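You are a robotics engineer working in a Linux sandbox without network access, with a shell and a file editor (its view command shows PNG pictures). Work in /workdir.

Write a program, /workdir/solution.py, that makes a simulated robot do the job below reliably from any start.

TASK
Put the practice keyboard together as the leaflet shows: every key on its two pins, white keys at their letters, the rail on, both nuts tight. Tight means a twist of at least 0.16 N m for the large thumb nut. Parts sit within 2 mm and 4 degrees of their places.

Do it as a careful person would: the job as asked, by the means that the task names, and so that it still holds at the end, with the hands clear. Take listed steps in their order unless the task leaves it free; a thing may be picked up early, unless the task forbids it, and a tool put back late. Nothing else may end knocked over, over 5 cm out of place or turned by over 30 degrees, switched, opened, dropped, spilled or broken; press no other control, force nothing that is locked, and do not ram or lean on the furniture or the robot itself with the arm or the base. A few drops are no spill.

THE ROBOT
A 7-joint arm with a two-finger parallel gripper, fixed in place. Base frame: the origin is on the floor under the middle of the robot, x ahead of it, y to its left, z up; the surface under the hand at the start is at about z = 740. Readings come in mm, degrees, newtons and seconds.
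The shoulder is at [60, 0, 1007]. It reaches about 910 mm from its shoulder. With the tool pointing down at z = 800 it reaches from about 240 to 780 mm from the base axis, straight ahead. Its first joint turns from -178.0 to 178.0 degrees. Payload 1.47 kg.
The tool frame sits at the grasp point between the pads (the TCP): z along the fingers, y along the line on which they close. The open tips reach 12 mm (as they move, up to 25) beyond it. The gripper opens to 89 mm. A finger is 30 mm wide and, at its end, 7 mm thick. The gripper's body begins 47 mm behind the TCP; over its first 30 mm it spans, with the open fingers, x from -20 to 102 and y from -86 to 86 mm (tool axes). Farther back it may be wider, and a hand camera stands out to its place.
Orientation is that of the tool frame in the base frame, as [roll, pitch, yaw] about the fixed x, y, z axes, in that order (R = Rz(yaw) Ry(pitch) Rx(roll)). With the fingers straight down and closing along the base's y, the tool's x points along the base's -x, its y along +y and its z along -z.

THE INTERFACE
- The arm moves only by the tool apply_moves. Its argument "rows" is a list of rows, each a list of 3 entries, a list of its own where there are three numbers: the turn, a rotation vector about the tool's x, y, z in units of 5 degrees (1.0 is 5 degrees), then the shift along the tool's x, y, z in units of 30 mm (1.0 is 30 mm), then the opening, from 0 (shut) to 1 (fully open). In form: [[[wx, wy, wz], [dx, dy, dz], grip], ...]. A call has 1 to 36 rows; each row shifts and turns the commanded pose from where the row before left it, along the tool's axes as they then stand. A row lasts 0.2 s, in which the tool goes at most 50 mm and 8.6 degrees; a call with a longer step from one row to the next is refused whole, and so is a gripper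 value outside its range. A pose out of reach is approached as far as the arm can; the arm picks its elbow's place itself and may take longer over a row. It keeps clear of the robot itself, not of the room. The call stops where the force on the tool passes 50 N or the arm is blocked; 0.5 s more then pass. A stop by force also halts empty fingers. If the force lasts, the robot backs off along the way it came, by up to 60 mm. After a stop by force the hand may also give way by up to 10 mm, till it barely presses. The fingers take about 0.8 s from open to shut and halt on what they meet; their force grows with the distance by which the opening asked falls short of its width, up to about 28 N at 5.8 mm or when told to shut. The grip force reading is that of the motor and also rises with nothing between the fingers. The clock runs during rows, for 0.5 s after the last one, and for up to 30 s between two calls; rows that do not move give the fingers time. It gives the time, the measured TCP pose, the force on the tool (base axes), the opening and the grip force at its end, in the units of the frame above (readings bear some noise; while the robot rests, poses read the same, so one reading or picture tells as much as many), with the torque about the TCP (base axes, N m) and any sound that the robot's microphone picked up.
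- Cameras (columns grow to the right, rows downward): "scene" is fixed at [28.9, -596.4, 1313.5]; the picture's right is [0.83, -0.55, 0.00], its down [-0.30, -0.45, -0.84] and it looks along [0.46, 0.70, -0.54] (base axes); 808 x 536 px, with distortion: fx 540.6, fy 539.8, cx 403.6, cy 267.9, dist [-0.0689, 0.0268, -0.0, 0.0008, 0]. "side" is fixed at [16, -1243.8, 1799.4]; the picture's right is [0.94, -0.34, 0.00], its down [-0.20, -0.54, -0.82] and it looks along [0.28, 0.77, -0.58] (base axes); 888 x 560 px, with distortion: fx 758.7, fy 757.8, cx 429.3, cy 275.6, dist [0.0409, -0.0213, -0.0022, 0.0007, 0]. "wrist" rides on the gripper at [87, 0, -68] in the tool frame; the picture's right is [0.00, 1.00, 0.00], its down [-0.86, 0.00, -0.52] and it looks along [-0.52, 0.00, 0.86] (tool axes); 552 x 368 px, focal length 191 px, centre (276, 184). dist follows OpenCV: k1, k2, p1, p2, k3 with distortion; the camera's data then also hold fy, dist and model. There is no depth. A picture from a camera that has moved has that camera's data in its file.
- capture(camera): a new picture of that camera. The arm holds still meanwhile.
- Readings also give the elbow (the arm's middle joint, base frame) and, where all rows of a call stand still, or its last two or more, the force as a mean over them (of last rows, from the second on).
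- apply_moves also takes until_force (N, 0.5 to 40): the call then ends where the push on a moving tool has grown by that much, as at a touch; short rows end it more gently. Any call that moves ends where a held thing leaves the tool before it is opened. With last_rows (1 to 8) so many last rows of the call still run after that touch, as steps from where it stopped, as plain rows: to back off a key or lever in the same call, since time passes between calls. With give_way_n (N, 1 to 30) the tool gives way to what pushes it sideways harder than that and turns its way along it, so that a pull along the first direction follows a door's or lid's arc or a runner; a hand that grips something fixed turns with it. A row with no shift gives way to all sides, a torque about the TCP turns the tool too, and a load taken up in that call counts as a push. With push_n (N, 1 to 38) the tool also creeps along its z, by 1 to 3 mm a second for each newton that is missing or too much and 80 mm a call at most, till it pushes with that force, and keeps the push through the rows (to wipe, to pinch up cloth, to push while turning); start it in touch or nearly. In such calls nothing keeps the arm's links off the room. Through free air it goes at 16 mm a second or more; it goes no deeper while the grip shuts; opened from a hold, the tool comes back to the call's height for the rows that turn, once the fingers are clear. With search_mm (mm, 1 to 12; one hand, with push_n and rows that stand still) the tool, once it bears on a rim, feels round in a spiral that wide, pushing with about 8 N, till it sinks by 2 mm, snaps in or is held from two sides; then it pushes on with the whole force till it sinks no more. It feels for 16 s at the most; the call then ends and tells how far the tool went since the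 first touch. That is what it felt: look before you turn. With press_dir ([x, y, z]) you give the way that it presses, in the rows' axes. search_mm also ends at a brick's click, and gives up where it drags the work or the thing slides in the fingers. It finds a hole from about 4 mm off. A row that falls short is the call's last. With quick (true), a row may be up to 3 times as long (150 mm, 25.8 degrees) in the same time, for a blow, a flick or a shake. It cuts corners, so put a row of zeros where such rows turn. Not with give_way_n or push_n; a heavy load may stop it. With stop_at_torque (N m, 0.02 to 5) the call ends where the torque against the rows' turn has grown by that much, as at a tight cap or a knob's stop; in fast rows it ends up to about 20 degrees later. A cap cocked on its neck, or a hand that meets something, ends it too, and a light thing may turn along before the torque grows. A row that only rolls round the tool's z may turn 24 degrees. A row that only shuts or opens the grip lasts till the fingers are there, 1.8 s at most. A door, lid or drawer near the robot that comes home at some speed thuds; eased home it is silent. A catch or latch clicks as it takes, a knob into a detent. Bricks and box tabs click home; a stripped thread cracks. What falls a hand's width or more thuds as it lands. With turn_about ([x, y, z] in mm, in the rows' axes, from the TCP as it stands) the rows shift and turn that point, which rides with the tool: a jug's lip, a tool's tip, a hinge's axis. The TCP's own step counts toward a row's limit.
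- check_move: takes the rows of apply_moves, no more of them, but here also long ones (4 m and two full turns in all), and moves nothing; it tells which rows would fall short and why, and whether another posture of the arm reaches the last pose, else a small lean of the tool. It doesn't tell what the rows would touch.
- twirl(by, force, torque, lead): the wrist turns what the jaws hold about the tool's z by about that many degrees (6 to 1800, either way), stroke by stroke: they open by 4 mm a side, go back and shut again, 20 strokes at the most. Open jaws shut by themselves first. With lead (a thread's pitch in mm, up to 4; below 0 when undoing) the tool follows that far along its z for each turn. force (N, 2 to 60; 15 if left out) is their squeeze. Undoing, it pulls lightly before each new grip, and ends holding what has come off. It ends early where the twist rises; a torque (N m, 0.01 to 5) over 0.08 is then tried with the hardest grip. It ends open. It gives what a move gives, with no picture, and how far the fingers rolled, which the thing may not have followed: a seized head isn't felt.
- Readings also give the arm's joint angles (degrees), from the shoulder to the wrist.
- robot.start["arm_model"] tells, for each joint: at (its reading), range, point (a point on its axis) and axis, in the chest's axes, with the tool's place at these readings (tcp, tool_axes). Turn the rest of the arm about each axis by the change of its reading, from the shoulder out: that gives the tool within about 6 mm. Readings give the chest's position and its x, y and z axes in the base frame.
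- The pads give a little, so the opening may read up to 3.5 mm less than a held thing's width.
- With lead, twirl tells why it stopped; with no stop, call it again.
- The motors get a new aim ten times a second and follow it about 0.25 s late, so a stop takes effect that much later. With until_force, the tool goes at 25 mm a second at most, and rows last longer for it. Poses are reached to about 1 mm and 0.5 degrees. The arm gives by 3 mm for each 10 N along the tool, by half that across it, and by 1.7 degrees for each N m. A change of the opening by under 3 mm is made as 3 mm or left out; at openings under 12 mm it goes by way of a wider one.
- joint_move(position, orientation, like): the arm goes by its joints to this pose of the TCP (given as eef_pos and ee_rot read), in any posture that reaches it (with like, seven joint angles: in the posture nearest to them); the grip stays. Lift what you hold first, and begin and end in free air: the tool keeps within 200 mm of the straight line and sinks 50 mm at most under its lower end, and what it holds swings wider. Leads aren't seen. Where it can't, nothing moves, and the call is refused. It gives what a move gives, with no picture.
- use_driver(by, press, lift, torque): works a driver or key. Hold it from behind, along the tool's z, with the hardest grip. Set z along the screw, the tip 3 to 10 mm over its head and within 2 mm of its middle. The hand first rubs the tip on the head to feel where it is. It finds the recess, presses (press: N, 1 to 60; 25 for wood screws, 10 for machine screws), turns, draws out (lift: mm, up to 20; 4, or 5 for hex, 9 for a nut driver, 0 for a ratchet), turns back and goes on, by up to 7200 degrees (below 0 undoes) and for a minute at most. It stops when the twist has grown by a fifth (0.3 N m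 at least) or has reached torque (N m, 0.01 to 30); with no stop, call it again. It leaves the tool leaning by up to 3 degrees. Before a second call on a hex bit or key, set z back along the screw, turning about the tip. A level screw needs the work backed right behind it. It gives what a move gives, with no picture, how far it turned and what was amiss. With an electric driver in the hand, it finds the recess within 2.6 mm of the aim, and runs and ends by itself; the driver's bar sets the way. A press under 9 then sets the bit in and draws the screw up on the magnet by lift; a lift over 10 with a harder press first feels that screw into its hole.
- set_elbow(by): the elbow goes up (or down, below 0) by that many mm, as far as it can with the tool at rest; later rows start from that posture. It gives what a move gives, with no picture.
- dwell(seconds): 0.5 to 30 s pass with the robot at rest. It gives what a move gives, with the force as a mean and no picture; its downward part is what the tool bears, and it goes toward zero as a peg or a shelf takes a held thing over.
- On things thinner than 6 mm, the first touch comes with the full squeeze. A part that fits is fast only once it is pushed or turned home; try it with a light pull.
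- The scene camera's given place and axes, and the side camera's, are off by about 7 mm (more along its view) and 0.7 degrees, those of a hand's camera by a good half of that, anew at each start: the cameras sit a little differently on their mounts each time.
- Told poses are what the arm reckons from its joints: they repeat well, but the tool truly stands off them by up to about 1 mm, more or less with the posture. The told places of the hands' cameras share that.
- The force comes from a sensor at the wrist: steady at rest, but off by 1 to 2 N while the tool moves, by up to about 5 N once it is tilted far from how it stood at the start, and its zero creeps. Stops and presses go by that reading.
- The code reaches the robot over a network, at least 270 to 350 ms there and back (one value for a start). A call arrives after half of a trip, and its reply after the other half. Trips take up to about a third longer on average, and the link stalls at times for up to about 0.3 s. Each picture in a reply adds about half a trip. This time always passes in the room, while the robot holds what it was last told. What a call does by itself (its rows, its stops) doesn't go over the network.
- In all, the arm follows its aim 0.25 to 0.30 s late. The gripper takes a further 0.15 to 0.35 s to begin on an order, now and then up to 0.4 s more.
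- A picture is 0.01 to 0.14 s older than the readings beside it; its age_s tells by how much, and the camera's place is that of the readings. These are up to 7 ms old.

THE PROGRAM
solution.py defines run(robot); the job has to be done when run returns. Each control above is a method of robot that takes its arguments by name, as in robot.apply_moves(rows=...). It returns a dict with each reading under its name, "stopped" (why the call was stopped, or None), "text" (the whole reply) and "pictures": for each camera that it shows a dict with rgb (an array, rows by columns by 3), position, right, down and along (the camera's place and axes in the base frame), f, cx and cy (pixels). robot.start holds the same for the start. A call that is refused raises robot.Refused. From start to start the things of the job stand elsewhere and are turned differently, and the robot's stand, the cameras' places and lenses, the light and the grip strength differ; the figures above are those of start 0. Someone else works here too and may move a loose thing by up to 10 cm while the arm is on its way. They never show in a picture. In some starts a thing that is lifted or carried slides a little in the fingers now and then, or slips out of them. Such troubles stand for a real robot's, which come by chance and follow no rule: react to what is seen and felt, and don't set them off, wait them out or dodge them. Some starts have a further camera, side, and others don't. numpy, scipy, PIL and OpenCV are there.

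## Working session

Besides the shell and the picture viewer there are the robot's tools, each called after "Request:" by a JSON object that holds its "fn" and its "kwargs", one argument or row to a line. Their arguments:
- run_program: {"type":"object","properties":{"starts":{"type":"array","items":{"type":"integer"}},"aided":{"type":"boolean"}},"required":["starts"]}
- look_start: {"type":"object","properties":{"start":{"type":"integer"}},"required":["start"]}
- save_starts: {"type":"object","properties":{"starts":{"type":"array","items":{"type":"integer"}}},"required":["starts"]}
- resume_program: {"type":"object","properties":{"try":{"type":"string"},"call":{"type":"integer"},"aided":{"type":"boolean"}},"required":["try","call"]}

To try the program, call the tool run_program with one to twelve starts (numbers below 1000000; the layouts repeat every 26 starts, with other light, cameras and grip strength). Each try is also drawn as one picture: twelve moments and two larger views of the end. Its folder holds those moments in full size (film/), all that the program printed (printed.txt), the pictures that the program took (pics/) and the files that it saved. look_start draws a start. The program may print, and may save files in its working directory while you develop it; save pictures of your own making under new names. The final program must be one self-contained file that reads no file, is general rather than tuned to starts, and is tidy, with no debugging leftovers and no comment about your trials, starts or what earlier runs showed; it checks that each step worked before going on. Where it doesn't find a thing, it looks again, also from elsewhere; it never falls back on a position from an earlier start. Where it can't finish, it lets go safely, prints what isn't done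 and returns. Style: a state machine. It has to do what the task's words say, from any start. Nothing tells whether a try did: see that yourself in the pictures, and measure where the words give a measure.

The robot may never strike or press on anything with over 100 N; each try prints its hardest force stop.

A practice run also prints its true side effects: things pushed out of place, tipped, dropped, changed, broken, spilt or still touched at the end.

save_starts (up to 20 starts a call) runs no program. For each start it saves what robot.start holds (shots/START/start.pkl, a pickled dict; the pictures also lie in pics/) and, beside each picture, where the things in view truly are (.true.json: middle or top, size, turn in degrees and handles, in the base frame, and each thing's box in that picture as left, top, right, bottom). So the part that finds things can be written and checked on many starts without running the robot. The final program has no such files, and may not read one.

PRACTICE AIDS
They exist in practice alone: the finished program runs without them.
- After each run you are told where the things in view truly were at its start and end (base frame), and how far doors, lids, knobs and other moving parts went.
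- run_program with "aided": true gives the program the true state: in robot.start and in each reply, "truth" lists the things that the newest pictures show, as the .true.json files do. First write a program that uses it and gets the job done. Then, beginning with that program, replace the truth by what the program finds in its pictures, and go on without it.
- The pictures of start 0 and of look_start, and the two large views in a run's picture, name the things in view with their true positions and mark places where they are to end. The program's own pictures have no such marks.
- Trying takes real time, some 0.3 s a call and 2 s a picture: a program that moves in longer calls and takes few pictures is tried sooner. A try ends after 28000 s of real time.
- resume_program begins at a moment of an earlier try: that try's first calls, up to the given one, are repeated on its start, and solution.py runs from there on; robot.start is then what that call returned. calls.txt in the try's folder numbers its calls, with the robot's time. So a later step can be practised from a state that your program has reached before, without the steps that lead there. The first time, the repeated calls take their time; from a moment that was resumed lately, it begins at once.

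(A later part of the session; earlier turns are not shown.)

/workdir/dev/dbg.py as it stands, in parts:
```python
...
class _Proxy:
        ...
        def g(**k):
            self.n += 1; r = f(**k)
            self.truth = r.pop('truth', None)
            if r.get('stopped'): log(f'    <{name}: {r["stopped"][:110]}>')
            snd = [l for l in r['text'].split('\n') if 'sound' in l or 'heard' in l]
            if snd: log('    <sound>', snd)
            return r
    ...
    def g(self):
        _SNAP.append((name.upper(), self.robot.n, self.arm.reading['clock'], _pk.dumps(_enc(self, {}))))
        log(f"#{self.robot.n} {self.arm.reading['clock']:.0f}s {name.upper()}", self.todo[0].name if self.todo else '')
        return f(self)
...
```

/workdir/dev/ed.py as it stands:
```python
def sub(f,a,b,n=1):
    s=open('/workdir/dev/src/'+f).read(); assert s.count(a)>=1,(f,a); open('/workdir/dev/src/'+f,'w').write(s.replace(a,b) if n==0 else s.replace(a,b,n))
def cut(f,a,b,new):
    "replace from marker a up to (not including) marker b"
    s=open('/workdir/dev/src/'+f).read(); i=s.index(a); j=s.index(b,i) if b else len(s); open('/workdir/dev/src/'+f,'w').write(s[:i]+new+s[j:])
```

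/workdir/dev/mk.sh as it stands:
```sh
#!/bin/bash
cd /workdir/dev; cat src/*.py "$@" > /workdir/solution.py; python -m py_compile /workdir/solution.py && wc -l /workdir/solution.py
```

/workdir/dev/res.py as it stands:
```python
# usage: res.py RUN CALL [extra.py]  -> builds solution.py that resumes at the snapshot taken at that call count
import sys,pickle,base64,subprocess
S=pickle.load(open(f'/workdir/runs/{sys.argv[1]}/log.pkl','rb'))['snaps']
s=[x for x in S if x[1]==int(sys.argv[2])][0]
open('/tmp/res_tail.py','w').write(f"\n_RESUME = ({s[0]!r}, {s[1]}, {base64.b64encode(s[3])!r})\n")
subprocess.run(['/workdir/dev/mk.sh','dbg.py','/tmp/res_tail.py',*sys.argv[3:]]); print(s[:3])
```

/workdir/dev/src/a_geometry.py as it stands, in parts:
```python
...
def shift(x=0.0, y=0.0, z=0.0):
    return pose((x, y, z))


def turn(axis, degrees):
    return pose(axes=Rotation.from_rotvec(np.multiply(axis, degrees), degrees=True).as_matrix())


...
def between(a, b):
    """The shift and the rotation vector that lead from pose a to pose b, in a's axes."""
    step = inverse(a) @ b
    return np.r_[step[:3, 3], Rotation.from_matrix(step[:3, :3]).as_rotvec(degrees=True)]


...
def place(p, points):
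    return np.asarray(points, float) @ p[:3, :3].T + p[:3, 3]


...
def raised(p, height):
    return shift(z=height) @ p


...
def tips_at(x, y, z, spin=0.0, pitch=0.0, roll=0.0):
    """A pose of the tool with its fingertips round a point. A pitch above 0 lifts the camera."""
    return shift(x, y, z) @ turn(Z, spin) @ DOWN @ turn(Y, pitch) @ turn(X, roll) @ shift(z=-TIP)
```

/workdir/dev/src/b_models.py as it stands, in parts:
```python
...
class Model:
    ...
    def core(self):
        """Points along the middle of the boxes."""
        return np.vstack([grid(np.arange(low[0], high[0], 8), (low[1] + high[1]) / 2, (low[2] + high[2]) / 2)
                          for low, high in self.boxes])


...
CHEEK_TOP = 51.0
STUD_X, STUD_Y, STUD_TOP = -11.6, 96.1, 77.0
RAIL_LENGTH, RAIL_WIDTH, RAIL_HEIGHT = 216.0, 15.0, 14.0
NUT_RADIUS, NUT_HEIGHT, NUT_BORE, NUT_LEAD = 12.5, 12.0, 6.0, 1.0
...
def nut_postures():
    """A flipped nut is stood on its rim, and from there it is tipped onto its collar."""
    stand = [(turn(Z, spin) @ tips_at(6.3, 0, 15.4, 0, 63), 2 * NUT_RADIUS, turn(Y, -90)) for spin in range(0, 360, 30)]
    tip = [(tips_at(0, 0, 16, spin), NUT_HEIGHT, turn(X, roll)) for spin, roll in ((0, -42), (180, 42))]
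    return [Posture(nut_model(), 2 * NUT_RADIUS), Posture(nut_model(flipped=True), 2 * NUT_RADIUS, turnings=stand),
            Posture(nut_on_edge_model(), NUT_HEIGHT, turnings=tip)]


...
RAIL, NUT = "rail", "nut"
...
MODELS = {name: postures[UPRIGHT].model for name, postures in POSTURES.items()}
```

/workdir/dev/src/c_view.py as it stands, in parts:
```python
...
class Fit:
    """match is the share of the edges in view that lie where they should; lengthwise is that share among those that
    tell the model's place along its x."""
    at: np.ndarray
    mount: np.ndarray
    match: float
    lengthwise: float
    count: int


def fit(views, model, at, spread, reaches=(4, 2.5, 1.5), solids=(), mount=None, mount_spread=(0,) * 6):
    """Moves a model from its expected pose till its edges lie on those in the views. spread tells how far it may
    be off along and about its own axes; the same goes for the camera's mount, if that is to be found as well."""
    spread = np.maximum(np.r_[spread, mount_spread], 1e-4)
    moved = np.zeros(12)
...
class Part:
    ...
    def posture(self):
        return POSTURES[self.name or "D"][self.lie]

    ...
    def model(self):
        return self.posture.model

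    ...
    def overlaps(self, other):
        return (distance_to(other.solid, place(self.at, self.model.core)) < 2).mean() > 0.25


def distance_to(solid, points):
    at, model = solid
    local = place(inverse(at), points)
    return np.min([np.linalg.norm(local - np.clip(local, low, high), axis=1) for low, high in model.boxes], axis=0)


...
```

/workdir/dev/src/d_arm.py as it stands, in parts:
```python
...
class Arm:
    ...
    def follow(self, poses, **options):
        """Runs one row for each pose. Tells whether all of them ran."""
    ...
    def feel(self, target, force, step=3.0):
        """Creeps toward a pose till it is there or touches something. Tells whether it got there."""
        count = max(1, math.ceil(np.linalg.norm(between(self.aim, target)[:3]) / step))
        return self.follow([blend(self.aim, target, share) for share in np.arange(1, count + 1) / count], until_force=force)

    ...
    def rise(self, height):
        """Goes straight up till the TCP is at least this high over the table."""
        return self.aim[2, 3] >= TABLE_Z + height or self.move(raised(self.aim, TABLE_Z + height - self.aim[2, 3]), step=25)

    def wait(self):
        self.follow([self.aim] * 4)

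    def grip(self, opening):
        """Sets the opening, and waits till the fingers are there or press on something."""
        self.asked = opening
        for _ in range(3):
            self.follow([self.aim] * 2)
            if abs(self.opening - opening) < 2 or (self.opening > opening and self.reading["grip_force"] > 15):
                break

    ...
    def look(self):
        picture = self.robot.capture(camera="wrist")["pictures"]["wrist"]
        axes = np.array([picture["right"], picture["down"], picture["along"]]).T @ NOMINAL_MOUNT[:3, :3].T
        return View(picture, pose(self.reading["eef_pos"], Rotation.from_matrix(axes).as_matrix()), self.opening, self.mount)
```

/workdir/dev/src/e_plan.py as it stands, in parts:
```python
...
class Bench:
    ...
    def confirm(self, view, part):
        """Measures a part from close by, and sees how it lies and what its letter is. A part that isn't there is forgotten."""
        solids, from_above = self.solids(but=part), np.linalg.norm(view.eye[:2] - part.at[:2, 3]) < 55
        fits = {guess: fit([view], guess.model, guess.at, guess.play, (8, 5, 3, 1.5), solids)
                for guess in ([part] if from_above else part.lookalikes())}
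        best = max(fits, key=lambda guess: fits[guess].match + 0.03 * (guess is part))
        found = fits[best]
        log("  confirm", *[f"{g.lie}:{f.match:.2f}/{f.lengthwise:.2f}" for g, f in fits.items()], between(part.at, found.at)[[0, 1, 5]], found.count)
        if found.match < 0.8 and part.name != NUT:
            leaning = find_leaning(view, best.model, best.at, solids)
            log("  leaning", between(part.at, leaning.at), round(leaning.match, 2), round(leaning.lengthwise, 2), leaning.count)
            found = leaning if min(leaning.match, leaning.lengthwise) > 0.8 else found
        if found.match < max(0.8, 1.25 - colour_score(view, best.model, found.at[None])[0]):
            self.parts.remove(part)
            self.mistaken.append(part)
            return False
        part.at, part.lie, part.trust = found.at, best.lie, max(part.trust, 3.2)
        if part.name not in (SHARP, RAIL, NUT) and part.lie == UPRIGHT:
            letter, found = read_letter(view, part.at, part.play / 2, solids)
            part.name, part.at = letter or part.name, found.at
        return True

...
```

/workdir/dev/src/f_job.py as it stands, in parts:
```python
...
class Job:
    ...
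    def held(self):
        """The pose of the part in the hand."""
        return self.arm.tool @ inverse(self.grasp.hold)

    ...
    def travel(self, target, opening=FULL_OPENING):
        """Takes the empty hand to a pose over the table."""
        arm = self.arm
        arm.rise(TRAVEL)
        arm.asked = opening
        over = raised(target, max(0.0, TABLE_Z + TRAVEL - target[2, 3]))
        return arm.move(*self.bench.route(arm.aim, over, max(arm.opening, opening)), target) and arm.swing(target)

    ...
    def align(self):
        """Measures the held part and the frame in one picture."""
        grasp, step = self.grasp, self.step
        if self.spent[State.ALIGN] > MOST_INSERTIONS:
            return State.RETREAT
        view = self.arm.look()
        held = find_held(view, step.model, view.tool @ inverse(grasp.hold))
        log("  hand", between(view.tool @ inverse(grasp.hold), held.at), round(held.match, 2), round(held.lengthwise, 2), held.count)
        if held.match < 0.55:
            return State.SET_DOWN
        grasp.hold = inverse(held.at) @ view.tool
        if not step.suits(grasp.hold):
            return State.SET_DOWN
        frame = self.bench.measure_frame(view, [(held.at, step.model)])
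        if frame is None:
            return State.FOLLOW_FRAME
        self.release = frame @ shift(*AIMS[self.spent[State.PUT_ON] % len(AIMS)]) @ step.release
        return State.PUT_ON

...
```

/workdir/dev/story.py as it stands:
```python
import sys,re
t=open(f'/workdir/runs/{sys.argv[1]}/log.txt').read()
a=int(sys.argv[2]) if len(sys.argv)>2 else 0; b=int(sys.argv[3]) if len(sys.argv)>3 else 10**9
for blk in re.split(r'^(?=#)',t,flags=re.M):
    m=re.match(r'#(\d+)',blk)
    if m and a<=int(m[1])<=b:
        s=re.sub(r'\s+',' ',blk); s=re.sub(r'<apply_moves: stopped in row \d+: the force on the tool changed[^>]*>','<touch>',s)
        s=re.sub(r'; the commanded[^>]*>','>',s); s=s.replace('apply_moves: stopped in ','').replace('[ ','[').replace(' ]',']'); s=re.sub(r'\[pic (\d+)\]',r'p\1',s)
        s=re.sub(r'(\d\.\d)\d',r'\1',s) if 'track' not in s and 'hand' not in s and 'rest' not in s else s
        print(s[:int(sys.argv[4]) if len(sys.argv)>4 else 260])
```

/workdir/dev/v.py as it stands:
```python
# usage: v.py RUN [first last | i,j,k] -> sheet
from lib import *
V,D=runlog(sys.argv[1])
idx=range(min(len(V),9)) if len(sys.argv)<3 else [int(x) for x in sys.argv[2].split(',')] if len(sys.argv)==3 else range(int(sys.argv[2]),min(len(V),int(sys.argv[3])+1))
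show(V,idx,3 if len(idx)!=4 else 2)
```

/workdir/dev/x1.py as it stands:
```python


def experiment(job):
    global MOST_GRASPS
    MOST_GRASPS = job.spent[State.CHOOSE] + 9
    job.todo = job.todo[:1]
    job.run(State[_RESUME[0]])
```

```bash
cd /workdir/dev; R=$(ls ../runs | tail -1); python story.py $R 0 9999 230 | head -34; python story.py 017_start12 345 360 200; python res.py 017_start12 354 x1.py
```

```text
#378 749s LOOK_AROUND rail p0 nut[277, -312, 42]3.3 nut[183, -208, 42]3.3 rail[256, 167, 81]2.6 
#382 756s CHOOSE rail grasp 0.0 0 [0. 0. -31.4 0. 0. 0.] [255.8 167.0 81.0] 
#382 756s APPROACH rail p1 confirm 0:0.7/0.4 1:1.0/1.0 [0.0 -0.7 0.1] 70 
#385 763s CHOOSE rail grasp 0.5 1 [0. 0. -36.2 0. 0. 0.] [256.5 167.0 81.1] 
#385 763s APPROACH rail p2 confirm 1:1.0/1.0 0:0.7/0.4 [-0.4 0.0 -0.] 70 
#389 767s PICK rail down True [-0.2 0.53 -0. -0.1 0.2 0.08] 20.7 p3 track [0.36 -0.16 0.01] 0.93 0.5 65 grip 14.0 27.4 [0.5 0. 0.7] 
#394 774s SET_DOWN rail brought True 14.0 [0.1 0. 0.3] [19.5 419.9 45.7] set [20. 420. 0.1] [0.0 -3.4 -2.3 0.1 0.0 0.0] -4.23803494371641 [-0.3 0.2 2.3] 14.0 
#398 788s LOOK_AROUND rail p4 nut[277, -312, 42]3.3 nut[183, -208, 42]3.3 rail[19, 408, -180]3.3 
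#402 796s CHOOSE rail grasp 0.0 0 [-0. 0. -31.4 -0. 0. -180.] [19.3 408.4 -179.8] 
#402 796s APPROACH rail p5 confirm 0:0.9/0.9 1:1.0/1.0 [-0.3 -0.1 0.0] 92 
#405 800s PICK rail down True [-0.21 0.31 -0.2 -0.2 0.1 -0.21] 22.2 p6 track [-0.31 -0.04 -0.01] 0.99 1.0 93 grip 14.8 28.5 [0.6 0. 0.5] 
#410 808s CARRY rail brought True 14.8 [0.2 -0.1 0.2] [-11.5 -0.2 86.8] 
#411 814s ALIGN rail p7 hand [0.37 -0.07 -1.11 0.02 0.59 -0.07] 0.8 0.88 67 frame [0.56 0.03 0.98 0.13 0.09 0.09] 0.91 0.8 1191 
#412 814s PUT_ON rail over [0.2 0.2 28.0 0.2 0.1 -0.1] insert [0.2 -0.3 0.2 0.2 0.1 -0.2] [0.4 -0.1 0.3] [-0.0, 0.0, 0.0] 14.8 
#415 821s CHECK rail p8 frame [0.08 -0.16 0.87 0.06 0.08 -0.02] 0.89 0.88 1273 rest [0.04 -0.24 1.53 0.06 -0.56 -0.05] [0.2 -0.14 1.53] 0.83 0.64 64 
#418 824s CHOOSE 
#418 824s RETREAT 
#347 795s PICK nut down True [0.33 -0.02 -0. -0.1 0.1 0.] 31.7 p83 track [-0.41 0.07 0.] 1.0 1.0 37 grip 24.7 25.8 [-0.8 0.7 -0.5] 
#352 803s CARRY nut <row 5: the held thing left the tool> brought False 0.0 [-0.8 0.6 -0.7] [188.5 -261.5 89.2] 
#354 806s LOOK_AROUND nut p84 nut[190, -228, -42]3.2 
#358 812s CHOOSE nut grasp True [-0. 0. -28.4 0. 0. -30.] [189.7 -227.9 -41.8] 
#358 812s APPROACH nut p85 track [0.54 0.62 0.] 0.73 0.65 27 
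1572 /workdir/solution.py
('LOOK_AROUND', 354, 806.3)
```

```bash
cd /workdir/dev; cat > /tmp/e.py <<'E'
import sys; sys.path.insert(0,'/workdir/dev')
from ed import *
sub('c_view.py','''    lengthwise: float
    count: int
''','''    lengthwise: float
    count: int

    @property
    def evidence(self):
        """How many more edges speak for the fit than against it."""
        return self.count * (2 - 1 / max(self.match, 0.01))
''')
sub('e_plan.py','best = max(fits, key=lambda guess: fits[guess].match + 0.03 * (guess is part))','best = max(fits, key=lambda guess: fits[guess].evidence + 2 * (guess is part))')
sub('e_plan.py','''f"{g.lie}:{f.match:.2f}/{f.lengthwise:.2f}"''','''f"{g.lie}:{100 * f.match:.0f}/{100 * f.lengthwise:.0f}/{f.evidence:.0f}"''')
sub('f_job.py','if held.match < 0.55:','if held.match + held.lengthwise < 1.05:')
E
python /tmp/e.py; grep -h -A3 "ALIGN" ../runs/01[67]*/log.txt | grep hand | awk '{print $(NF-2)+$(NF-1), $(NF-2),$(NF-1),$NF}' | sort -n | head -8;  python res.py 017_start12 354 x1.py
```

```text
1.28 0.52 0.76 41
1.36 0.6 0.76 48
1.43 0.72 0.71 53
1.47 0.66 0.81 52
1.48 0.67 0.81 53
1.59 0.69 0.9 54
1.6 0.85 0.75 114
1.66 0.76 0.9 61
1577 /workdir/solution.py
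('LOOK_AROUND', 354, 806.3)
```

Request:
{"fn": "resume_program", "kwargs": {
  "try": "017_start12",
  "call": 354,
  "aided": true
}}

```text
start 12: the program ran to its end; ended at 1114 s after 78 calls; force stops 0; side effects: none; picture: runs/025_start12/film.png
truly, at the start (base frame, mm): key frame middle [377.0, 347.0, 779.0], turned -48.0 degrees; white c key middle [544.0, 154.0, 753.0], turned -45.0 degrees; black key middle [264.0, 511.0, 755.0], turned -42.0 degrees; white d key middle [86.0, 777.0, 753.0], turned -53.0 degrees; black key middle [779.0, 98.0, 755.0], turned -41.0 degrees; white e key middle [172.0, 568.0, 753.0], turned -47.0 degrees; white f key middle [651.0, 91.0, 753.0], turned -46.0 degrees; black key middle [521.0, 272.0, 755.0], turned -39.0 degrees; white g key middle [283.0, 458.0, 753.0], turned -45.0 degrees; black key middle [653.0, 165.0, 755.0], turned -49.0 degrees; white a key middle [564.0, 248.0, 753.0], turned -45.0 degrees; black key middle [159.0, 644.0, 755.0], turned -54.0 degrees; white b key middle [220.0, 538.0, 753.0], turned -42.0 degrees; key stop rail middle [348.0, 669.0, 747.0], turned -48.0 degrees; large thumb nut middle [595.0, 415.0, 746.0], turned -100.0 degrees; large thumb nut middle [693.0, 279.0, 746.0], turned -54.0 degrees
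truly, at the end (base frame, mm): key frame middle [377.0, 347.0, 779.0], turned -48.0 degrees; white c key middle [332.0, 401.0, 781.0], turned -48.0 degrees; black key middle [376.0, 390.0, 783.0], turned -48.0 degrees; white d key middle [347.0, 384.0, 781.0], turned -48.0 degrees; black key middle [439.0, 320.0, 783.0], turned -48.0 degrees; white e key middle [363.0, 366.0, 781.0], turned -48.0 degrees; white f key middle [379.0, 349.0, 781.0], turned -48.0 degrees; black key middle [357.0, 412.0, 783.0], turned -48.0 degrees; white g key middle [395.0, 331.0, 781.0], turned -48.0 degrees; black key middle [403.0, 360.0, 783.0], turned -48.0 degrees; white a key middle [410.0, 314.0, 781.0], turned -48.0 degrees; black key middle [422.0, 340.0, 783.0], turned -48.0 degrees; white b key middle [426.0, 296.0, 781.0], turned -48.0 degrees; key stop rail middle [369.0, 340.0, 798.0], turned -48.0 degrees; large thumb nut middle [305.0, 411.0, 811.0], turned -55.0 degrees; large thumb nut middle [433.0, 268.0, 811.0], turned -145.0 degrees
```

```bash
cd /workdir/dev; R=$(ls ../runs | tail -1); python story.py $R 0 9999 230 | head -44; python v.py $R
```

```text
#354 806s LOOK_AROUND nut p0 nut~~[190, -229, 88]3.1 
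#358 812s CHOOSE nut grasp 0.5 2 [-0. 0. -41.4 -0. 0. -180.] [189.7 -228.7 87.5] 
#358 812s APPROACH nut p1 confirm 2:38/100/-4 0:76/60/20 1:92/96/42 2:31/75/-6 [1.2 -0.2 0.] 46 
#361 819s CHOOSE nut grasp 0.5 1 [0. -16.3 -26.9 -49.0 49.0 79.9] [190.1 -227.4 87.5] 
#361 819s APPROACH nut p2 confirm 1:86/85/36 [-0.3 0.1 -0.] 43 
#365 832s PICK nut down True [-0.15 -0.2 -0.45 -0.02 0.1 0.11] 32.4 p3 track [0.07 -0.1 -0.] 0.9 0.96 45 grip 0.0 20.9 [-1.2 0.7 -0.7] 
#371 841s LOOK_AROUND nut p4 nut[203, -229, -42]3.3 
#375 848s CHOOSE nut grasp 0.0 0 [-0. 0. -28.4 0. 0. -30.] [202.6 -228.6 -41.8] 
#375 848s APPROACH nut p5 confirm 0:78/65/21 1:100/100/49 2:65/88/6 2:75/88/10 [-0.1 0.3 -0.] 49 
#378 854s CHOOSE nut grasp 0.5 1 [-14.1 8.1 -26.9 16.4 61.4 -26.8] [202.7 -228.3 -41.8] 
#378 854s APPROACH nut p6 confirm 1:88/86/39 [0.0 0.3 0.] 45 
#382 861s PICK nut down True [0.26 -0.43 -0.09 -0.15 -0.1 0.23] 31.7 p7 track [0.38 -0.22 -0.] 0.92 0.93 47 grip 23.5 25.9 [-0.9 0.6 -0.2] 
#387 869s SET_DOWN nut brought True 23.5 [-0.8 0. -0.6] [19.9 -220.3 51.2] <touch> set [20. -220. -0.] [1.1 0.5 0.4 0.0 0.0 -0.1] -1.207921723255413 [-0.9 0.2 -0.2] 23.5 
#391 883s LOOK_AROUND nut p8 nut~~[27, -218, -65]3.3 
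#395 890s CHOOSE nut grasp 0.5 2 [0. 0. -41.4 0. 0. 0.] [27.1 -218.0 -65.4] 
#395 890s APPROACH nut p9 confirm 2:94/100/14 0:38/50/-9 1:33/36/-17 2:44/100/-2 [1.2 -0.7 2.0] 15 
#398 896s PICK nut down True [-0.17 -0.24 -0.2 0. -0.2 0.17] 19.2 p10 track [1.71 0.56 0.41] 0.94 1.0 15 grip 12.0 25.9 [-0.4 0.4 0.1] 
#403 904s SET_DOWN nut brought True 12.0 [-0.8 0.2 -0.5] [19.9 -259.7 37.3] <touch> set [20. -260. 0.0] [0.6 0.2 0.7 -0. -0.0 -0.2] 0.4727751099379475 [-0.7 0.3 0.] 12.0 
#407 917s LOOK_AROUND nut p11 nut[17, -245, -42]3.3 
#411 924s CHOOSE nut grasp 0.0 0 [-0. 0. -28.4 0. 0. -15.] [17.1 -244.7 -41.8] 
#411 924s APPROACH nut p12 confirm 0:100/100/39 1:58/46/9 2:50/75/0 2:69/75/6 [-0.0 -0.2 0.] 39 
#414 929s PICK nut down True [0.16 0.15 -0. -0.1 -0.1 -0.1] 32.4 p13 track [-0.24 0.07 0.] 1.0 1.0 39 grip 24.7 26.4 [-0.5 0.4 -0.2] 
#419 937s CARRY nut brought True 24.7 [-0.5 0.5 -0.5] [-11.6 -95.5 87.7] 
#420 941s ALIGN nut p14 hand [0.08 0.02 0. -0.03 -0.26 0.] 1.0 1.0 31 frame [0.52 0.02 0.96 0.04 -0.02 0.01] 0.87 0.74 1005 
#421 941s PUT_ON nut over [0.4 0.0 11.7 0.0 -0.0 -0.0] <touch> insert [-0.3 0.0 0.2 0.0 -0.0 0.0] [-1.5 0.4 0.1] [-0.1, -0.0, 0.0] 24.7 
#424 946s TIGHTEN nut twirl 1060.0 7 [0.5 -0.5 32.] 37.9 twirl 900.0 6 [0.1 -0.5 29.6] 37.7 <twirl: the twist at the wrist rose to the torque asked for> twirl 222.0 4 [0.2 -0.6 29.9] 35.5 
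#428 1108s CHECK nut p15 frame [0.02 -0.33 0.92 0.04 -0.01 0.05] 0.89 0.81 1071 rest [-0.27 -0.01 0.16 -0.06 -0.07 0.] [-0.19 -0.19 0.16] 1.0 1.0 39 
#431 1111s CHOOSE 
#431 1111s RETREAT 
```

View /workdir/v/a.png

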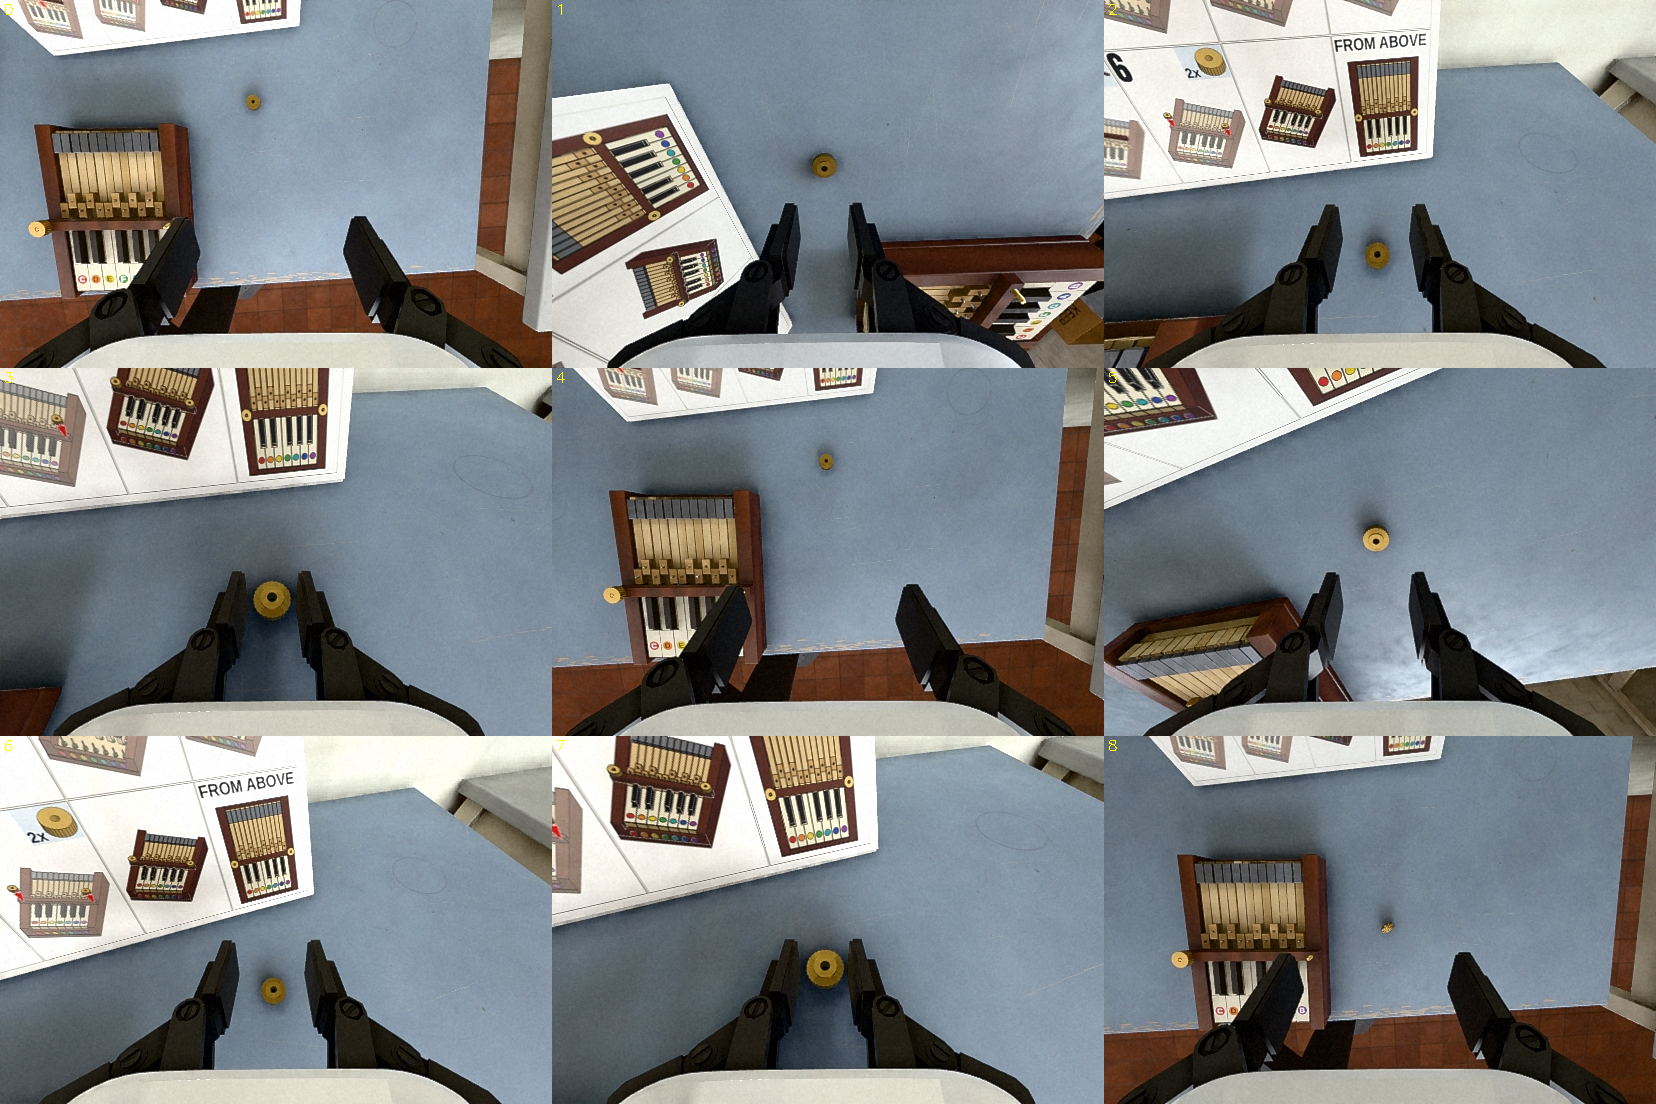

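```bash
cd /workdir/dev; python - <<'E'
from ed import *
sub('b_models.py','tips_at(6.3, 0, 15.4, 0, 63), 2 * NUT_RADIUS, turn(Y, -90)','tips_at(8.8, 0, 15.4, 0, 63), 2 * NUT_RADIUS, turn(Y, -82)')
E
python story.py 017_start3 125 150 200; python story.py 017_start5 296 330 200; python res.py 017_start3 141 x1.py
```

```text
#126 254s CHECK C p34 frame [0.04 0.17 0.43 -0.03 -0.14 -0.06] 0.88 0.76 567 rest [-0.4 -0.1 0.06 -0.03 0.43 0.05] [-0.13 -0.42 0.81] 1.0 1.0 152 
#129 257s CHOOSE D grasp False [-34.4 0. -30.6 0. 10. 0.] [147.7 453.5 -3.8] 
#129 257s APPROACH D p35 track [-1.3 -1.71 0.17] 1.0 1.0 154 
#133 265s PICK D down True [0.21 -0.34 -0.45 -0.11 -0.2 0.05] 19.2 p36 track [-0.06 0.21 -0.07] 1.0 1.0 110 grip 12.0 28.1 [0.1 0.2 0.1] 
#138 274s SET_DOWN D brought False 12.0 [0.4 -1.5 7.3] [20.6 321.1 19.7] <touch> set [0.1 0.9 19.7 0.1 -0.2 0.1] [0.2 0.7 1.] 
#141 282s CHOOSE D grasp True [-2. 0. -44.4 0. 0. 0.] [20. 320. 0.] 
#141 282s APPROACH D p37 track [0.48 2.97 -1.38] 0.6 0.24 93 
#145 287s LOOK_AROUND D p38 B[2, 252, -7]3.3 F[-19, -364, -2]3.3 nut[160, -198, -48]3.3 nut[208, -321, -48]3.3 G[-4, 153, -7]3.3 A[-2, -197, -2]3.3 black[47, 302, -6]3.1 
#149 293s CHOOSE D 
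#149 293s SURVEY D p39 p40 p41 p42 p43 leaflet [275. -75. 4.] B[2, 252, -7]3.3 F[-19, -364, -2]3.3 nut[160, -198, -48]3.3 nut[208, -321, -48]3.3 G[-4, 153, -7]3.3 A[-2, -197, -2]3.3 
#298 572s TIGHTEN nut twirl 990.0 7 [0.0 0.1 30.] 35.3 twirl 900.0 6 [-1.3 -0.5 28.2] 35.3 <twirl: the twist at the wrist rose to the torque asked for> twirl 247.0 4 [-0.6 -0.0 27.4] 35.3 
#302 731s CHECK nut p72 frame [-0.21 0.02 1.1 0.02 0.1 0.04] 0.89 0.85 1074 rest [0.11 -0.14 0.59 0.07 0.19 -0.] [0.17 -0.01 0.59] 1.0 1.0 38 
#305 734s CHOOSE nut 
#305 734s SURVEY nut p73 p74 p75 p76 p77 leaflet [201. 40. -8.] nut[224, -223, -50]3.3 nut[-25, 165, -50]2.7 
#320 772s CHOOSE nut grasp True [-0. 0. -28.4 0. 0. -90.] [-24.9 164.7 -49.7] 
#320 772s APPROACH nut p78 track [0. 0. 0.] 0.0 0.0 0 
#323 781s LOOK_AROUND nut p79 nut[224, -223, -50]3.3 
#327 787s CHOOSE nut grasp False [-5.2 12.4 -36.6 32.8 -14.3 90.5] [223.6 -222.9 -49.7] 
#327 787s APPROACH nut p80 track [0.01 1.04 -0.] 1.0 1.0 37 
#330 799s PICK nut down True [-0.11 0.13 0.39 0. 0.1 -0.02] 31.6 p81 track [-0.03 0.24 0.] 1.0 1.0 37 grip 0.0 22.0 [-0.2 -0.3 2.4] 
1577 /workdir/solution.py
('CHOOSE', 141, 281.7)
```

```bash
cd /workdir/dev; sed 's/todo\[:1\]/todo[:2]/' x1.py > x3.py; python res.py 017_start3 141 x3.py
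```

```text
1577 /workdir/solution.py
('CHOOSE', 141, 281.7)
```

Request:
{"fn": "resume_program", "kwargs": {
  "try": "017_start3",
  "call": 141,
  "aided": true
}}

```text
start 3: the program ran to its end; ended at 382 s after 50 calls; force stops 0; side effects: none; picture: runs/026_start3/film.png
truly, at the start (base frame, mm): key frame middle [320.0, 344.0, 779.0], turned -41.0 degrees; white c key middle [504.0, 173.0, 753.0], turned -48.0 degrees; black key middle [161.0, 473.0, 755.0], turned -49.0 degrees; white d key middle [72.0, 747.0, 753.0], turned -45.0 degrees; black key middle [718.0, 105.0, 755.0], turned -61.0 degrees; white e key middle [103.0, 566.0, 753.0], turned -47.0 degrees; white f key middle [579.0, 78.0, 753.0], turned -43.0 degrees; black key middle [420.0, 232.0, 755.0], turned -48.0 degrees; white g key middle [197.0, 436.0, 753.0], turned -48.0 degrees; black key middle [587.0, 176.0, 755.0], turned -45.0 degrees; white a key middle [459.0, 206.0, 753.0], turned -44.0 degrees; black key middle [114.0, 677.0, 755.0], turned -58.0 degrees; white b key middle [123.0, 509.0, 753.0], turned -49.0 degrees; key stop rail middle [319.0, 755.0, 747.0], turned -155.0 degrees; large thumb nut middle [576.0, 332.0, 746.0], turned 65.0 degrees; large thumb nut middle [700.0, 287.0, 746.0], turned -39.0 degrees
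truly, at the end (base frame, mm): key frame middle [320.0, 344.0, 779.0], turned -41.0 degrees; white c key middle [269.0, 393.0, 781.0], turned -41.0 degrees; black key middle [314.0, 387.0, 783.0], turned -41.0 degrees; white d key middle [286.0, 377.0, 781.0], turned -41.0 degrees; black key middle [385.0, 324.0, 783.0], turned -42.0 degrees; white e key middle [304.0, 362.0, 781.0], turned -42.0 degrees; white f key middle [579.0, 78.0, 753.0], turned -43.0 degrees; black key middle [293.0, 406.0, 783.0], turned -41.0 degrees; white g key middle [197.0, 436.0, 753.0], turned -48.0 degrees; black key middle [345.0, 360.0, 783.0], turned -41.0 degrees; white a key middle [459.0, 206.0, 753.0], turned -44.0 degrees; black key middle [365.0, 342.0, 783.0], turned -41.0 degrees; white b key middle [207.0, 562.0, 753.0], turned -49.0 degrees; key stop rail middle [319.0, 755.0, 747.0], turned -155.0 degrees; large thumb nut middle [576.0, 332.0, 746.0], turned 65.0 degrees; large thumb nut middle [700.0, 287.0, 746.0], turned -39.0 degrees
```

```bash
cd /workdir/dev; R=$(ls ../runs | tail -1); python story.py $R 0 9999 230 | head -44; python res.py 017_start5 305 x1.py
```

```text
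#141 282s CHOOSE D grasp 0.0 0 [-2. 0. -44.4 0. 0. 0.] [20. 320. 0.] 
#141 282s APPROACH D p0 confirm 0:56/29/20 [0.1 3.2 -1.4] 87 leaning [-1.1 3.3 12.1 0.7 5.4 -1.5] 0.9 1.0 152 
#145 287s PICK D down True [-0. 0.07 0.15 0.04 0.06 0.02] 19.5 p1 track [0.02 0.16 0.] 0.95 1.0 142 grip 12.5 28.4 [0.3 0.2 0.2] 
#150 296s CARRY D brought True 12.5 [0.1 0.2 -0.4] [11.0 46.8 68.7] 
#151 300s ALIGN D p2 hand [-0.09 0.1 -0.3 -0.26 0.34 -0.11] 0.94 1.0 135 frame [0.28 -0.03 0.33 -0.07 -0.13 -0.04] 0.83 0.84 565 
#152 300s PUT_ON D over [1.1 0. 27.7 -0.1 0.0 -0.1] insert [-0.5 0.0 -0.3 -0.1 0.0 -0.1] [0.7 0. -0.3] [-0.0, 0.0, 0.0] 12.5 
#155 307s CHECK D p3 frame [0.05 0.07 0.52 -0.05 -0.08 -0.02] 0.89 0.81 690 rest [-0.32 -0.18 0.4 -0.11 0.26 0.08] [0.02 -0.45 0.85] 1.0 1.0 150 
#158 312s CHOOSE E 
#158 312s SURVEY E p4 p5 p6 p7 p8 leaflet [275. -74. 4.] B[1, 252, -7]3.3 F[-19, -364, -2]3.3 nut[160, -198, -48]3.3 nut[208, -321, -48]3.3 G[-4, 153, -6]3.3 A[-3, -197, -2]3.3 E[30, 305, -6]3.3 nut[-4, -189, -48]2.3 
#174 345s CHOOSE E grasp 0.0 0 [-2. 0. -44.4 0. 0. 0.] [30.3 305.2 -5.8] 
#174 345s APPROACH E p9 confirm 0:98/92/148 [-0.6 -1.3 0.1] 151 
#177 355s PICK E down True [-0.06 0.03 0.1 -0.1 0.1 0.27] 19.5 p10 track [0.11 -0.35 0.] 0.95 0.92 146 grip 12.5 28.0 [0.2 0.3 0.2] 
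#182 363s CARRY E brought True 12.0 [-0.1 0.3 -0.2] [10.9 19.3 68.7] 
#183 368s ALIGN E p11 hand [-0.25 0.14 -0.24 -0.04 0.19 -0.16] 0.97 0.94 133 frame [-0.17 0.01 0.4 -0.02 -0.18 0.01] 0.9 0.89 668 
#184 368s PUT_ON E over [0.8 0.1 23.6 -0.1 0.0 -0.1] insert [0.0 -0.2 0.0 -0.1 0.0 -0.1] [0.3 0.4 -0.4] [-0.0, 0.0, 0.0] 12.0 
#187 374s CHECK E p12 frame [0.05 0.18 0.55 0.02 -0.08 -0.02] 0.91 0.85 761 rest [0.49 -0.31 0.27 0.24 0.31 -0.13] [0.39 0.32 0.81] 1.0 1.0 152 
#190 378s CHOOSE 
#190 378s RETREAT 
1577 /workdir/solution.py
('CHOOSE', 305, 733.9)
```

```bash
cd /workdir/dev; python - <<'E'
from ed import *
sub('b_models.py','np.arange(low[0], high[0], 8)','np.arange(low[0] + 4, high[0], 8)')
sub('c_view.py','''        return (distance_to(other.solid, place(self.at, self.model.core)) < 2).mean() > 0.25''','''        gaps = distance_to(other.solid, place(self.at, self.model.core))
        return (gaps < max(2, self.posture.width / 2 - 5.5)).mean() > 0.25''')
E
python res.py 017_start5 305 x1.py
```

```text
1578 /workdir/solution.py
('CHOOSE', 305, 733.9)
```

Request:
{"fn": "resume_program", "kwargs": {
  "try": "017_start5",
  "call": 305,
  "aided": true
}}

```text
start 5: the program ran to its end; ended at 990 s after 56 calls; force stops 0; side effects: none; picture: runs/027_start5/film.png
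truly, at the start (base frame, mm): key frame middle [452.0, 343.0, 779.0], turned -40.0 degrees; white c key middle [601.0, 103.0, 753.0], turned -42.0 degrees; black key middle [272.0, 455.0, 755.0], turned -44.0 degrees; white d key middle [86.0, 624.0, 753.0], turned -62.0 degrees; black key middle [807.0, 49.0, 755.0], turned 112.0 degrees; white e key middle [215.0, 551.0, 753.0], turned -46.0 degrees; white f key middle [674.0, 41.0, 753.0], turned -47.0 degrees; black key middle [604.0, 250.0, 755.0], turned -48.0 degrees; white g key middle [317.0, 449.0, 753.0], turned -45.0 degrees; black key middle [679.0, 122.0, 755.0], turned -43.0 degrees; white a key middle [590.0, 165.0, 753.0], turned -43.0 degrees; black key middle [134.0, 544.0, 755.0], turned -48.0 degrees; white b key middle [221.0, 497.0, 753.0], turned -46.0 degrees; key stop rail middle [367.0, 632.0, 747.0], turned -47.0 degrees; large thumb nut middle [740.0, 335.0, 746.0], turned -38.0 degrees; large thumb nut middle [767.0, 370.0, 746.0], turned 125.0 degrees
truly, at the end (base frame, mm): key frame middle [452.0, 343.0, 779.0], turned -40.0 degrees; white c key middle [400.0, 390.0, 781.0], turned -40.0 degrees; black key middle [445.0, 385.0, 783.0], turned -40.0 degrees; white d key middle [418.0, 375.0, 781.0], turned -40.0 degrees; black key middle [518.0, 324.0, 783.0], turned -40.0 degrees; white e key middle [436.0, 360.0, 781.0], turned -40.0 degrees; white f key middle [454.0, 345.0, 781.0], turned -40.0 degrees; black key middle [424.0, 404.0, 783.0], turned -40.0 degrees; white g key middle [472.0, 330.0, 781.0], turned -40.0 degrees; black key middle [477.0, 359.0, 783.0], turned -40.0 degrees; white a key middle [490.0, 315.0, 781.0], turned -40.0 degrees; black key middle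 [498.0, 342.0, 783.0], turned -40.0 degrees; white b key middle [508.0, 299.0, 781.0], turned -40.0 degrees; key stop rail middle [445.0, 334.0, 798.0], turned -40.0 degrees; large thumb nut middle [372.0, 396.0, 811.0], turned -3.0 degrees; large thumb nut middle [519.0, 272.0, 811.0], turned 139.0 degrees
```

```bash
cd /workdir/dev; R=$(ls ../runs | tail -1); python story.py $R 0 9999 230 | head -44
```

```text
#305 734s CHOOSE nut 
#305 734s SURVEY nut p0 p1 p2 p3 p4 leaflet [201. 40. -8.] nut[224, -223, -50]3.3 
#320 763s CHOOSE nut grasp 5 0 [-5.1 8.9 -31.5 23.5 40.7 -56.7] [224.2 -222.9 -49.7] 
#320 763s APPROACH nut p5 confirm 0:100/100/44 [-0.3 -1.1 0.] 44 
#323 769s PICK nut down True [0.3 -0.02 -0.31 0.06 0.1 0.14] 31.9 p6 track [-0.14 0.52 0.] 1.0 1.0 44 grip 23.2 27.5 [0.1 0.4 0.2] 
#328 777s SET_DOWN nut brought True 23.2 [-0.1 -0.1 -0.4] [20.0 -179.7 35.9] <touch> set [20. -180. 0.] [-0.6 -0.9 -0.1 -0.1 0.1 -0.0] -0.1732050206999702 [-0.2 0.2 0.3] 23.2 
#332 789s CHOOSE nut grasp 0.0 0 [0. 0. -28.4 0. -0. 30.] [20. -180. 0.] 
#332 789s APPROACH nut p7 confirm 0:100/100/37 1:63/57/13 2:82/80/11 2:53/80/1 [-0.4 -0.6 -0.] 37 
#336 798s PICK nut down True [-0. -0.02 -0.3 -0.1 -0.1 -0.02] 32.5 p8 track [-0.26 -0.18 0.] 1.0 1.0 37 grip 23.2 27.1 [-0.2 0.1 0.] 
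#341 806s CARRY nut brought True 23.2 [-0.1 0.3 -0.6] [-11.1 -95.7 87.2] 
#342 809s ALIGN nut p9 hand [-0.44 0.04 -0.1 0.07 0.32 -0.] 1.0 1.0 30 frame [0.8 0.03 1.13 -0.27 0.03 0.04] 0.91 0.81 1180 
#343 809s PUT_ON nut over [0.4 -0.1 12.2 -0.1 -0.0 -0.0] <touch> insert [0.4 -0.1 5.3 -0.1 -0.0 -0.0] [0. -0.1 0.] [0.0, -0.0, 0.0] 23.2 search [0.0 -0.1 4.8 -0.2 -0.2 -64.1] [-1.6 -0.5 2.4] [-0.1, 0.0, 0.0] 23.2 
#347 817s CARRY nut brought True 23.2 [-0.3 0. -0.5] [-11.8 -95.5 85.3] 
#348 821s ALIGN nut p10 hand [-0.22 0. -0.11 0.07 0.41 0.] 1.0 1.0 30 frame [-0.21 -0.18 1.12 -0.27 0.05 0.01] 0.91 0.79 1175 
#349 821s PUT_ON nut over [0.3 0.0 12.3 -0.1 0.1 -0.0] <touch> insert [-0.3 0.3 4.4 -0.0 0.2 -0.0] [-0.8 -0.1 -0.1] [-0.0, -0.0, 0.0] 23.2 search [-0.3 0.3 -1.0 -0.2 -0.1 -63.9] [-0.1 1.8 -0.9] [-0.0, -0.0, 0.0] 23.2 
#353 829s TIGHTEN nut twirl 1020.0 7 [0.1 0.2 32.3] 35.3 twirl 1110.0 7 [0.3 -0. 29.3] 35.3 <twirl: the twist at the wrist rose to the torque asked for> twirl 44.0 2 [0.3 0.1 28.8] 35.3 
#357 984s CHECK nut p11 frame [0.09 0.02 1.43 -0.2 -0.01 -0.07] 0.91 0.91 1114 rest [0.05 0.28 -0. -0.08 0.33 0.] [-0.18 0.22 -0.] 1.0 1.0 37 
#360 987s CHOOSE 
#360 987s RETREAT 
```

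```bash
cd /workdir/dev; cat > x4.py <<'E'


def experiment(job):
    arm, bench = job.arm, job.bench
    for y in (-STUD_Y, STUD_Y):
        at = bench.frame @ tips_at(STUD_X, y, CHEEK_TOP + RAIL_HEIGHT + 3)
        job.travel(raised(at, 45), 36)
        nut = fit([arm.look()], MODELS[NUT], bench.frame @ shift(STUD_X, y, CHEEK_TOP + RAIL_HEIGHT), (2, 2, 0, 0, 0, 0), solids=[]).at
        at = nut @ tips_at(0, 0, 3)
        arm.feel(at, 6, 5); arm.wait(); t0 = arm.reading['torque'][2]
        arm.grip(0); arm.wait(); out = []
        for k in range(14):
            arm.follow([arm.aim @ turn(Z, -1.5 if k < 8 else -5)] * 3)
            out.append(f"{between(at, arm.tool)[5]:.1f}:{arm.reading['torque'][2] - t0:.2f}")
        print('undo', y, *out)
        arm.grip(36); arm.rise(150)
E
python res.py 027_start5 360 x4.py
```

```text
1587 /workdir/solution.py
('CHOOSE', 360, 987.2)
```

Request:
{"fn": "resume_program", "kwargs": {
  "try": "027_start5",
  "call": 55,
  "aided": true
}}

```text
start 5: the program ran to its end; ended at 200 s after 45 calls; force stops 0; side effects: none; picture: runs/028_start5/film.png
truly, at the start (base frame, mm): key frame middle [452.0, 343.0, 779.0], turned -40.0 degrees; white c key middle [601.0, 103.0, 753.0], turned -42.0 degrees; black key middle [272.0, 455.0, 755.0], turned -44.0 degrees; white d key middle [86.0, 624.0, 753.0], turned -62.0 degrees; black key middle [807.0, 49.0, 755.0], turned 112.0 degrees; white e key middle [215.0, 551.0, 753.0], turned -46.0 degrees; white f key middle [674.0, 41.0, 753.0], turned -47.0 degrees; black key middle [604.0, 250.0, 755.0], turned -48.0 degrees; white g key middle [317.0, 449.0, 753.0], turned -45.0 degrees; black key middle [679.0, 122.0, 755.0], turned -43.0 degrees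; white a key middle [590.0, 165.0, 753.0], turned -43.0 degrees; black key middle [134.0, 544.0, 755.0], turned -48.0 degrees; white b key middle [221.0, 497.0, 753.0], turned -46.0 degrees; key stop rail middle [367.0, 632.0, 747.0], turned -47.0 degrees; large thumb nut middle [740.0, 335.0, 746.0], turned -38.0 degrees; large thumb nut middle [767.0, 370.0, 746.0], turned 125.0 degrees
truly, at the end (base frame, mm): key frame middle [453.0, 343.0, 779.0], turned -40.0 degrees; white c key middle [601.0, 103.0, 753.0], turned -42.0 degrees; black key middle [447.0, 386.0, 803.0], turned -40.0 degrees; white d key middle [86.0, 624.0, 753.0], turned -62.0 degrees; black key middle [807.0, 49.0, 755.0], turned 112.0 degrees; white e key middle [215.0, 551.0, 753.0], turned -46.0 degrees; white f key middle [674.0, 41.0, 753.0], turned -47.0 degrees; black key middle [424.0, 404.0, 783.0], turned -40.0 degrees; white g key middle [317.0, 449.0, 753.0], turned -45.0 degrees; black key middle [679.0, 122.0, 755.0], turned -43.0 degrees; white a key middle [590.0, 165.0, 753.0], turned -43.0 degrees; black key middle [134.0, 544.0, 755.0], turned -48.0 degrees; white b key middle [221.0, 497.0, 753.0], turned -46.0 degrees; key stop rail middle [367.0, 632.0, 747.0], turned -47.0 degrees; large thumb nut middle [740.0, 335.0, 746.0], turned -38.0 degrees; large thumb nut middle [767.0, 370.0, 746.0], turned 125.0 degrees
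undo -96.1 -2.7:0.02 -4.5:0.02 -6.0:0.02 -7.3:0.02 -9.1:0.02 -10.5:0.01 -12.0:0.02 -13.6:0.01 -18.6:0.02 -23.4:0.01 -28.3:0.02 -33.4:0.01 -38.4:0.02 -43.5:0.01
undo 96.1 -1.4:-0.03 -3.1:-0.03 -4.4:-0.02 -6.0:0.00 -7.5:0.00 -9.1:0.00 -10.4:0.02 -11.8:0.00 -16.9:-0.02 -22.1:-0.06 -26.8:-0.04 -31.8:-0.03 -36.9:-0.02 -42.1:-0.02
```

```bash
cd /workdir/dev; tail -4 ../runs/027_start5/calls.txt | cut -c1-120
```

```text
358 985.6 s apply_moves
359 987.2 s apply_moves
360 987.5 s capture
361 990.1 s apply_moves
```

Request:
{"fn": "resume_program", "kwargs": {
  "try": "027_start5",
  "call": 360,
  "aided": true
}}

```text
start 5: the program ran to its end; ended at 1059 s after 46 calls; force stops 0; side effects: none; picture: runs/029_start5/film.png
truly, at the start (base frame, mm): key frame middle [452.0, 343.0, 779.0], turned -40.0 degrees; white c key middle [601.0, 103.0, 753.0], turned -42.0 degrees; black key middle [272.0, 455.0, 755.0], turned -44.0 degrees; white d key middle [86.0, 624.0, 753.0], turned -62.0 degrees; black key middle [807.0, 49.0, 755.0], turned 112.0 degrees; white e key middle [215.0, 551.0, 753.0], turned -46.0 degrees; white f key middle [674.0, 41.0, 753.0], turned -47.0 degrees; black key middle [604.0, 250.0, 755.0], turned -48.0 degrees; white g key middle [317.0, 449.0, 753.0], turned -45.0 degrees; black key middle [679.0, 122.0, 755.0], turned -43.0 degrees; white a key middle [590.0, 165.0, 753.0], turned -43.0 degrees; black key middle [134.0, 544.0, 755.0], turned -48.0 degrees; white b key middle [221.0, 497.0, 753.0], turned -46.0 degrees; key stop rail middle [367.0, 632.0, 747.0], turned -47.0 degrees; large thumb nut middle [740.0, 335.0, 746.0], turned -38.0 degrees; large thumb nut middle [767.0, 370.0, 746.0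], turned 125.0 degrees
truly, at the end (base frame, mm): key frame middle [452.0, 343.0, 779.0], turned -40.0 degrees; white c key middle [400.0, 390.0, 781.0], turned -40.0 degrees; black key middle [445.0, 385.0, 783.0], turned -40.0 degrees; white d key middle [418.0, 375.0, 781.0], turned -40.0 degrees; black key middle [518.0, 324.0, 783.0], turned -40.0 degrees; white e key middle [436.0, 360.0, 781.0], turned -40.0 degrees; white f key middle [454.0, 345.0, 781.0], turned -40.0 degrees; black key middle [424.0, 404.0, 783.0], turned -40.0 degrees; white g key middle [472.0, 330.0, 781.0], turned -40.0 degrees; black key middle [477.0, 359.0, 783.0], turned -40.0 degrees; white a key middle [490.0, 315.0, 781.0], turned -40.0 degrees; black key middle [497.0, 342.0, 783.0], turned -40.0 degrees; white b key middle [508.0, 299.0, 781.0], turned -40.0 degrees; key stop rail middle [445.0, 334.0, 798.0], turned -40.0 degrees; large thumb nut middle [372.0, 396.0, 811.0], turned 23.0 degrees; large thumb nut middle [519.0, 272.0, 811.0], turned 158.0 degrees
undo -96.1 -1.5:-0.06 -3.0:0.04 -4.5:0.07 -5.7:0.06 -7.3:0.07 -8.9:0.00 -10.6:0.02 -12.1:0.08 -17.2:0.22 -21.7:-0.12 -26.7:-0.08 -31.8:-0.02 -36.7:-0.06 -41.8:-0.01
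undo 96.1 -1.3:-0.04 -3.0:0.04 -4.5:0.13 -6.0:0.14 -7.8:0.04 -9.0:0.16 -10.7:0.19 -12.0:0.08 -16.4:-0.18 -21.5:-0.18 -26.8:-0.04 -31.9:-0.02 -36.7:-0.06 -41.9:-0.04
```

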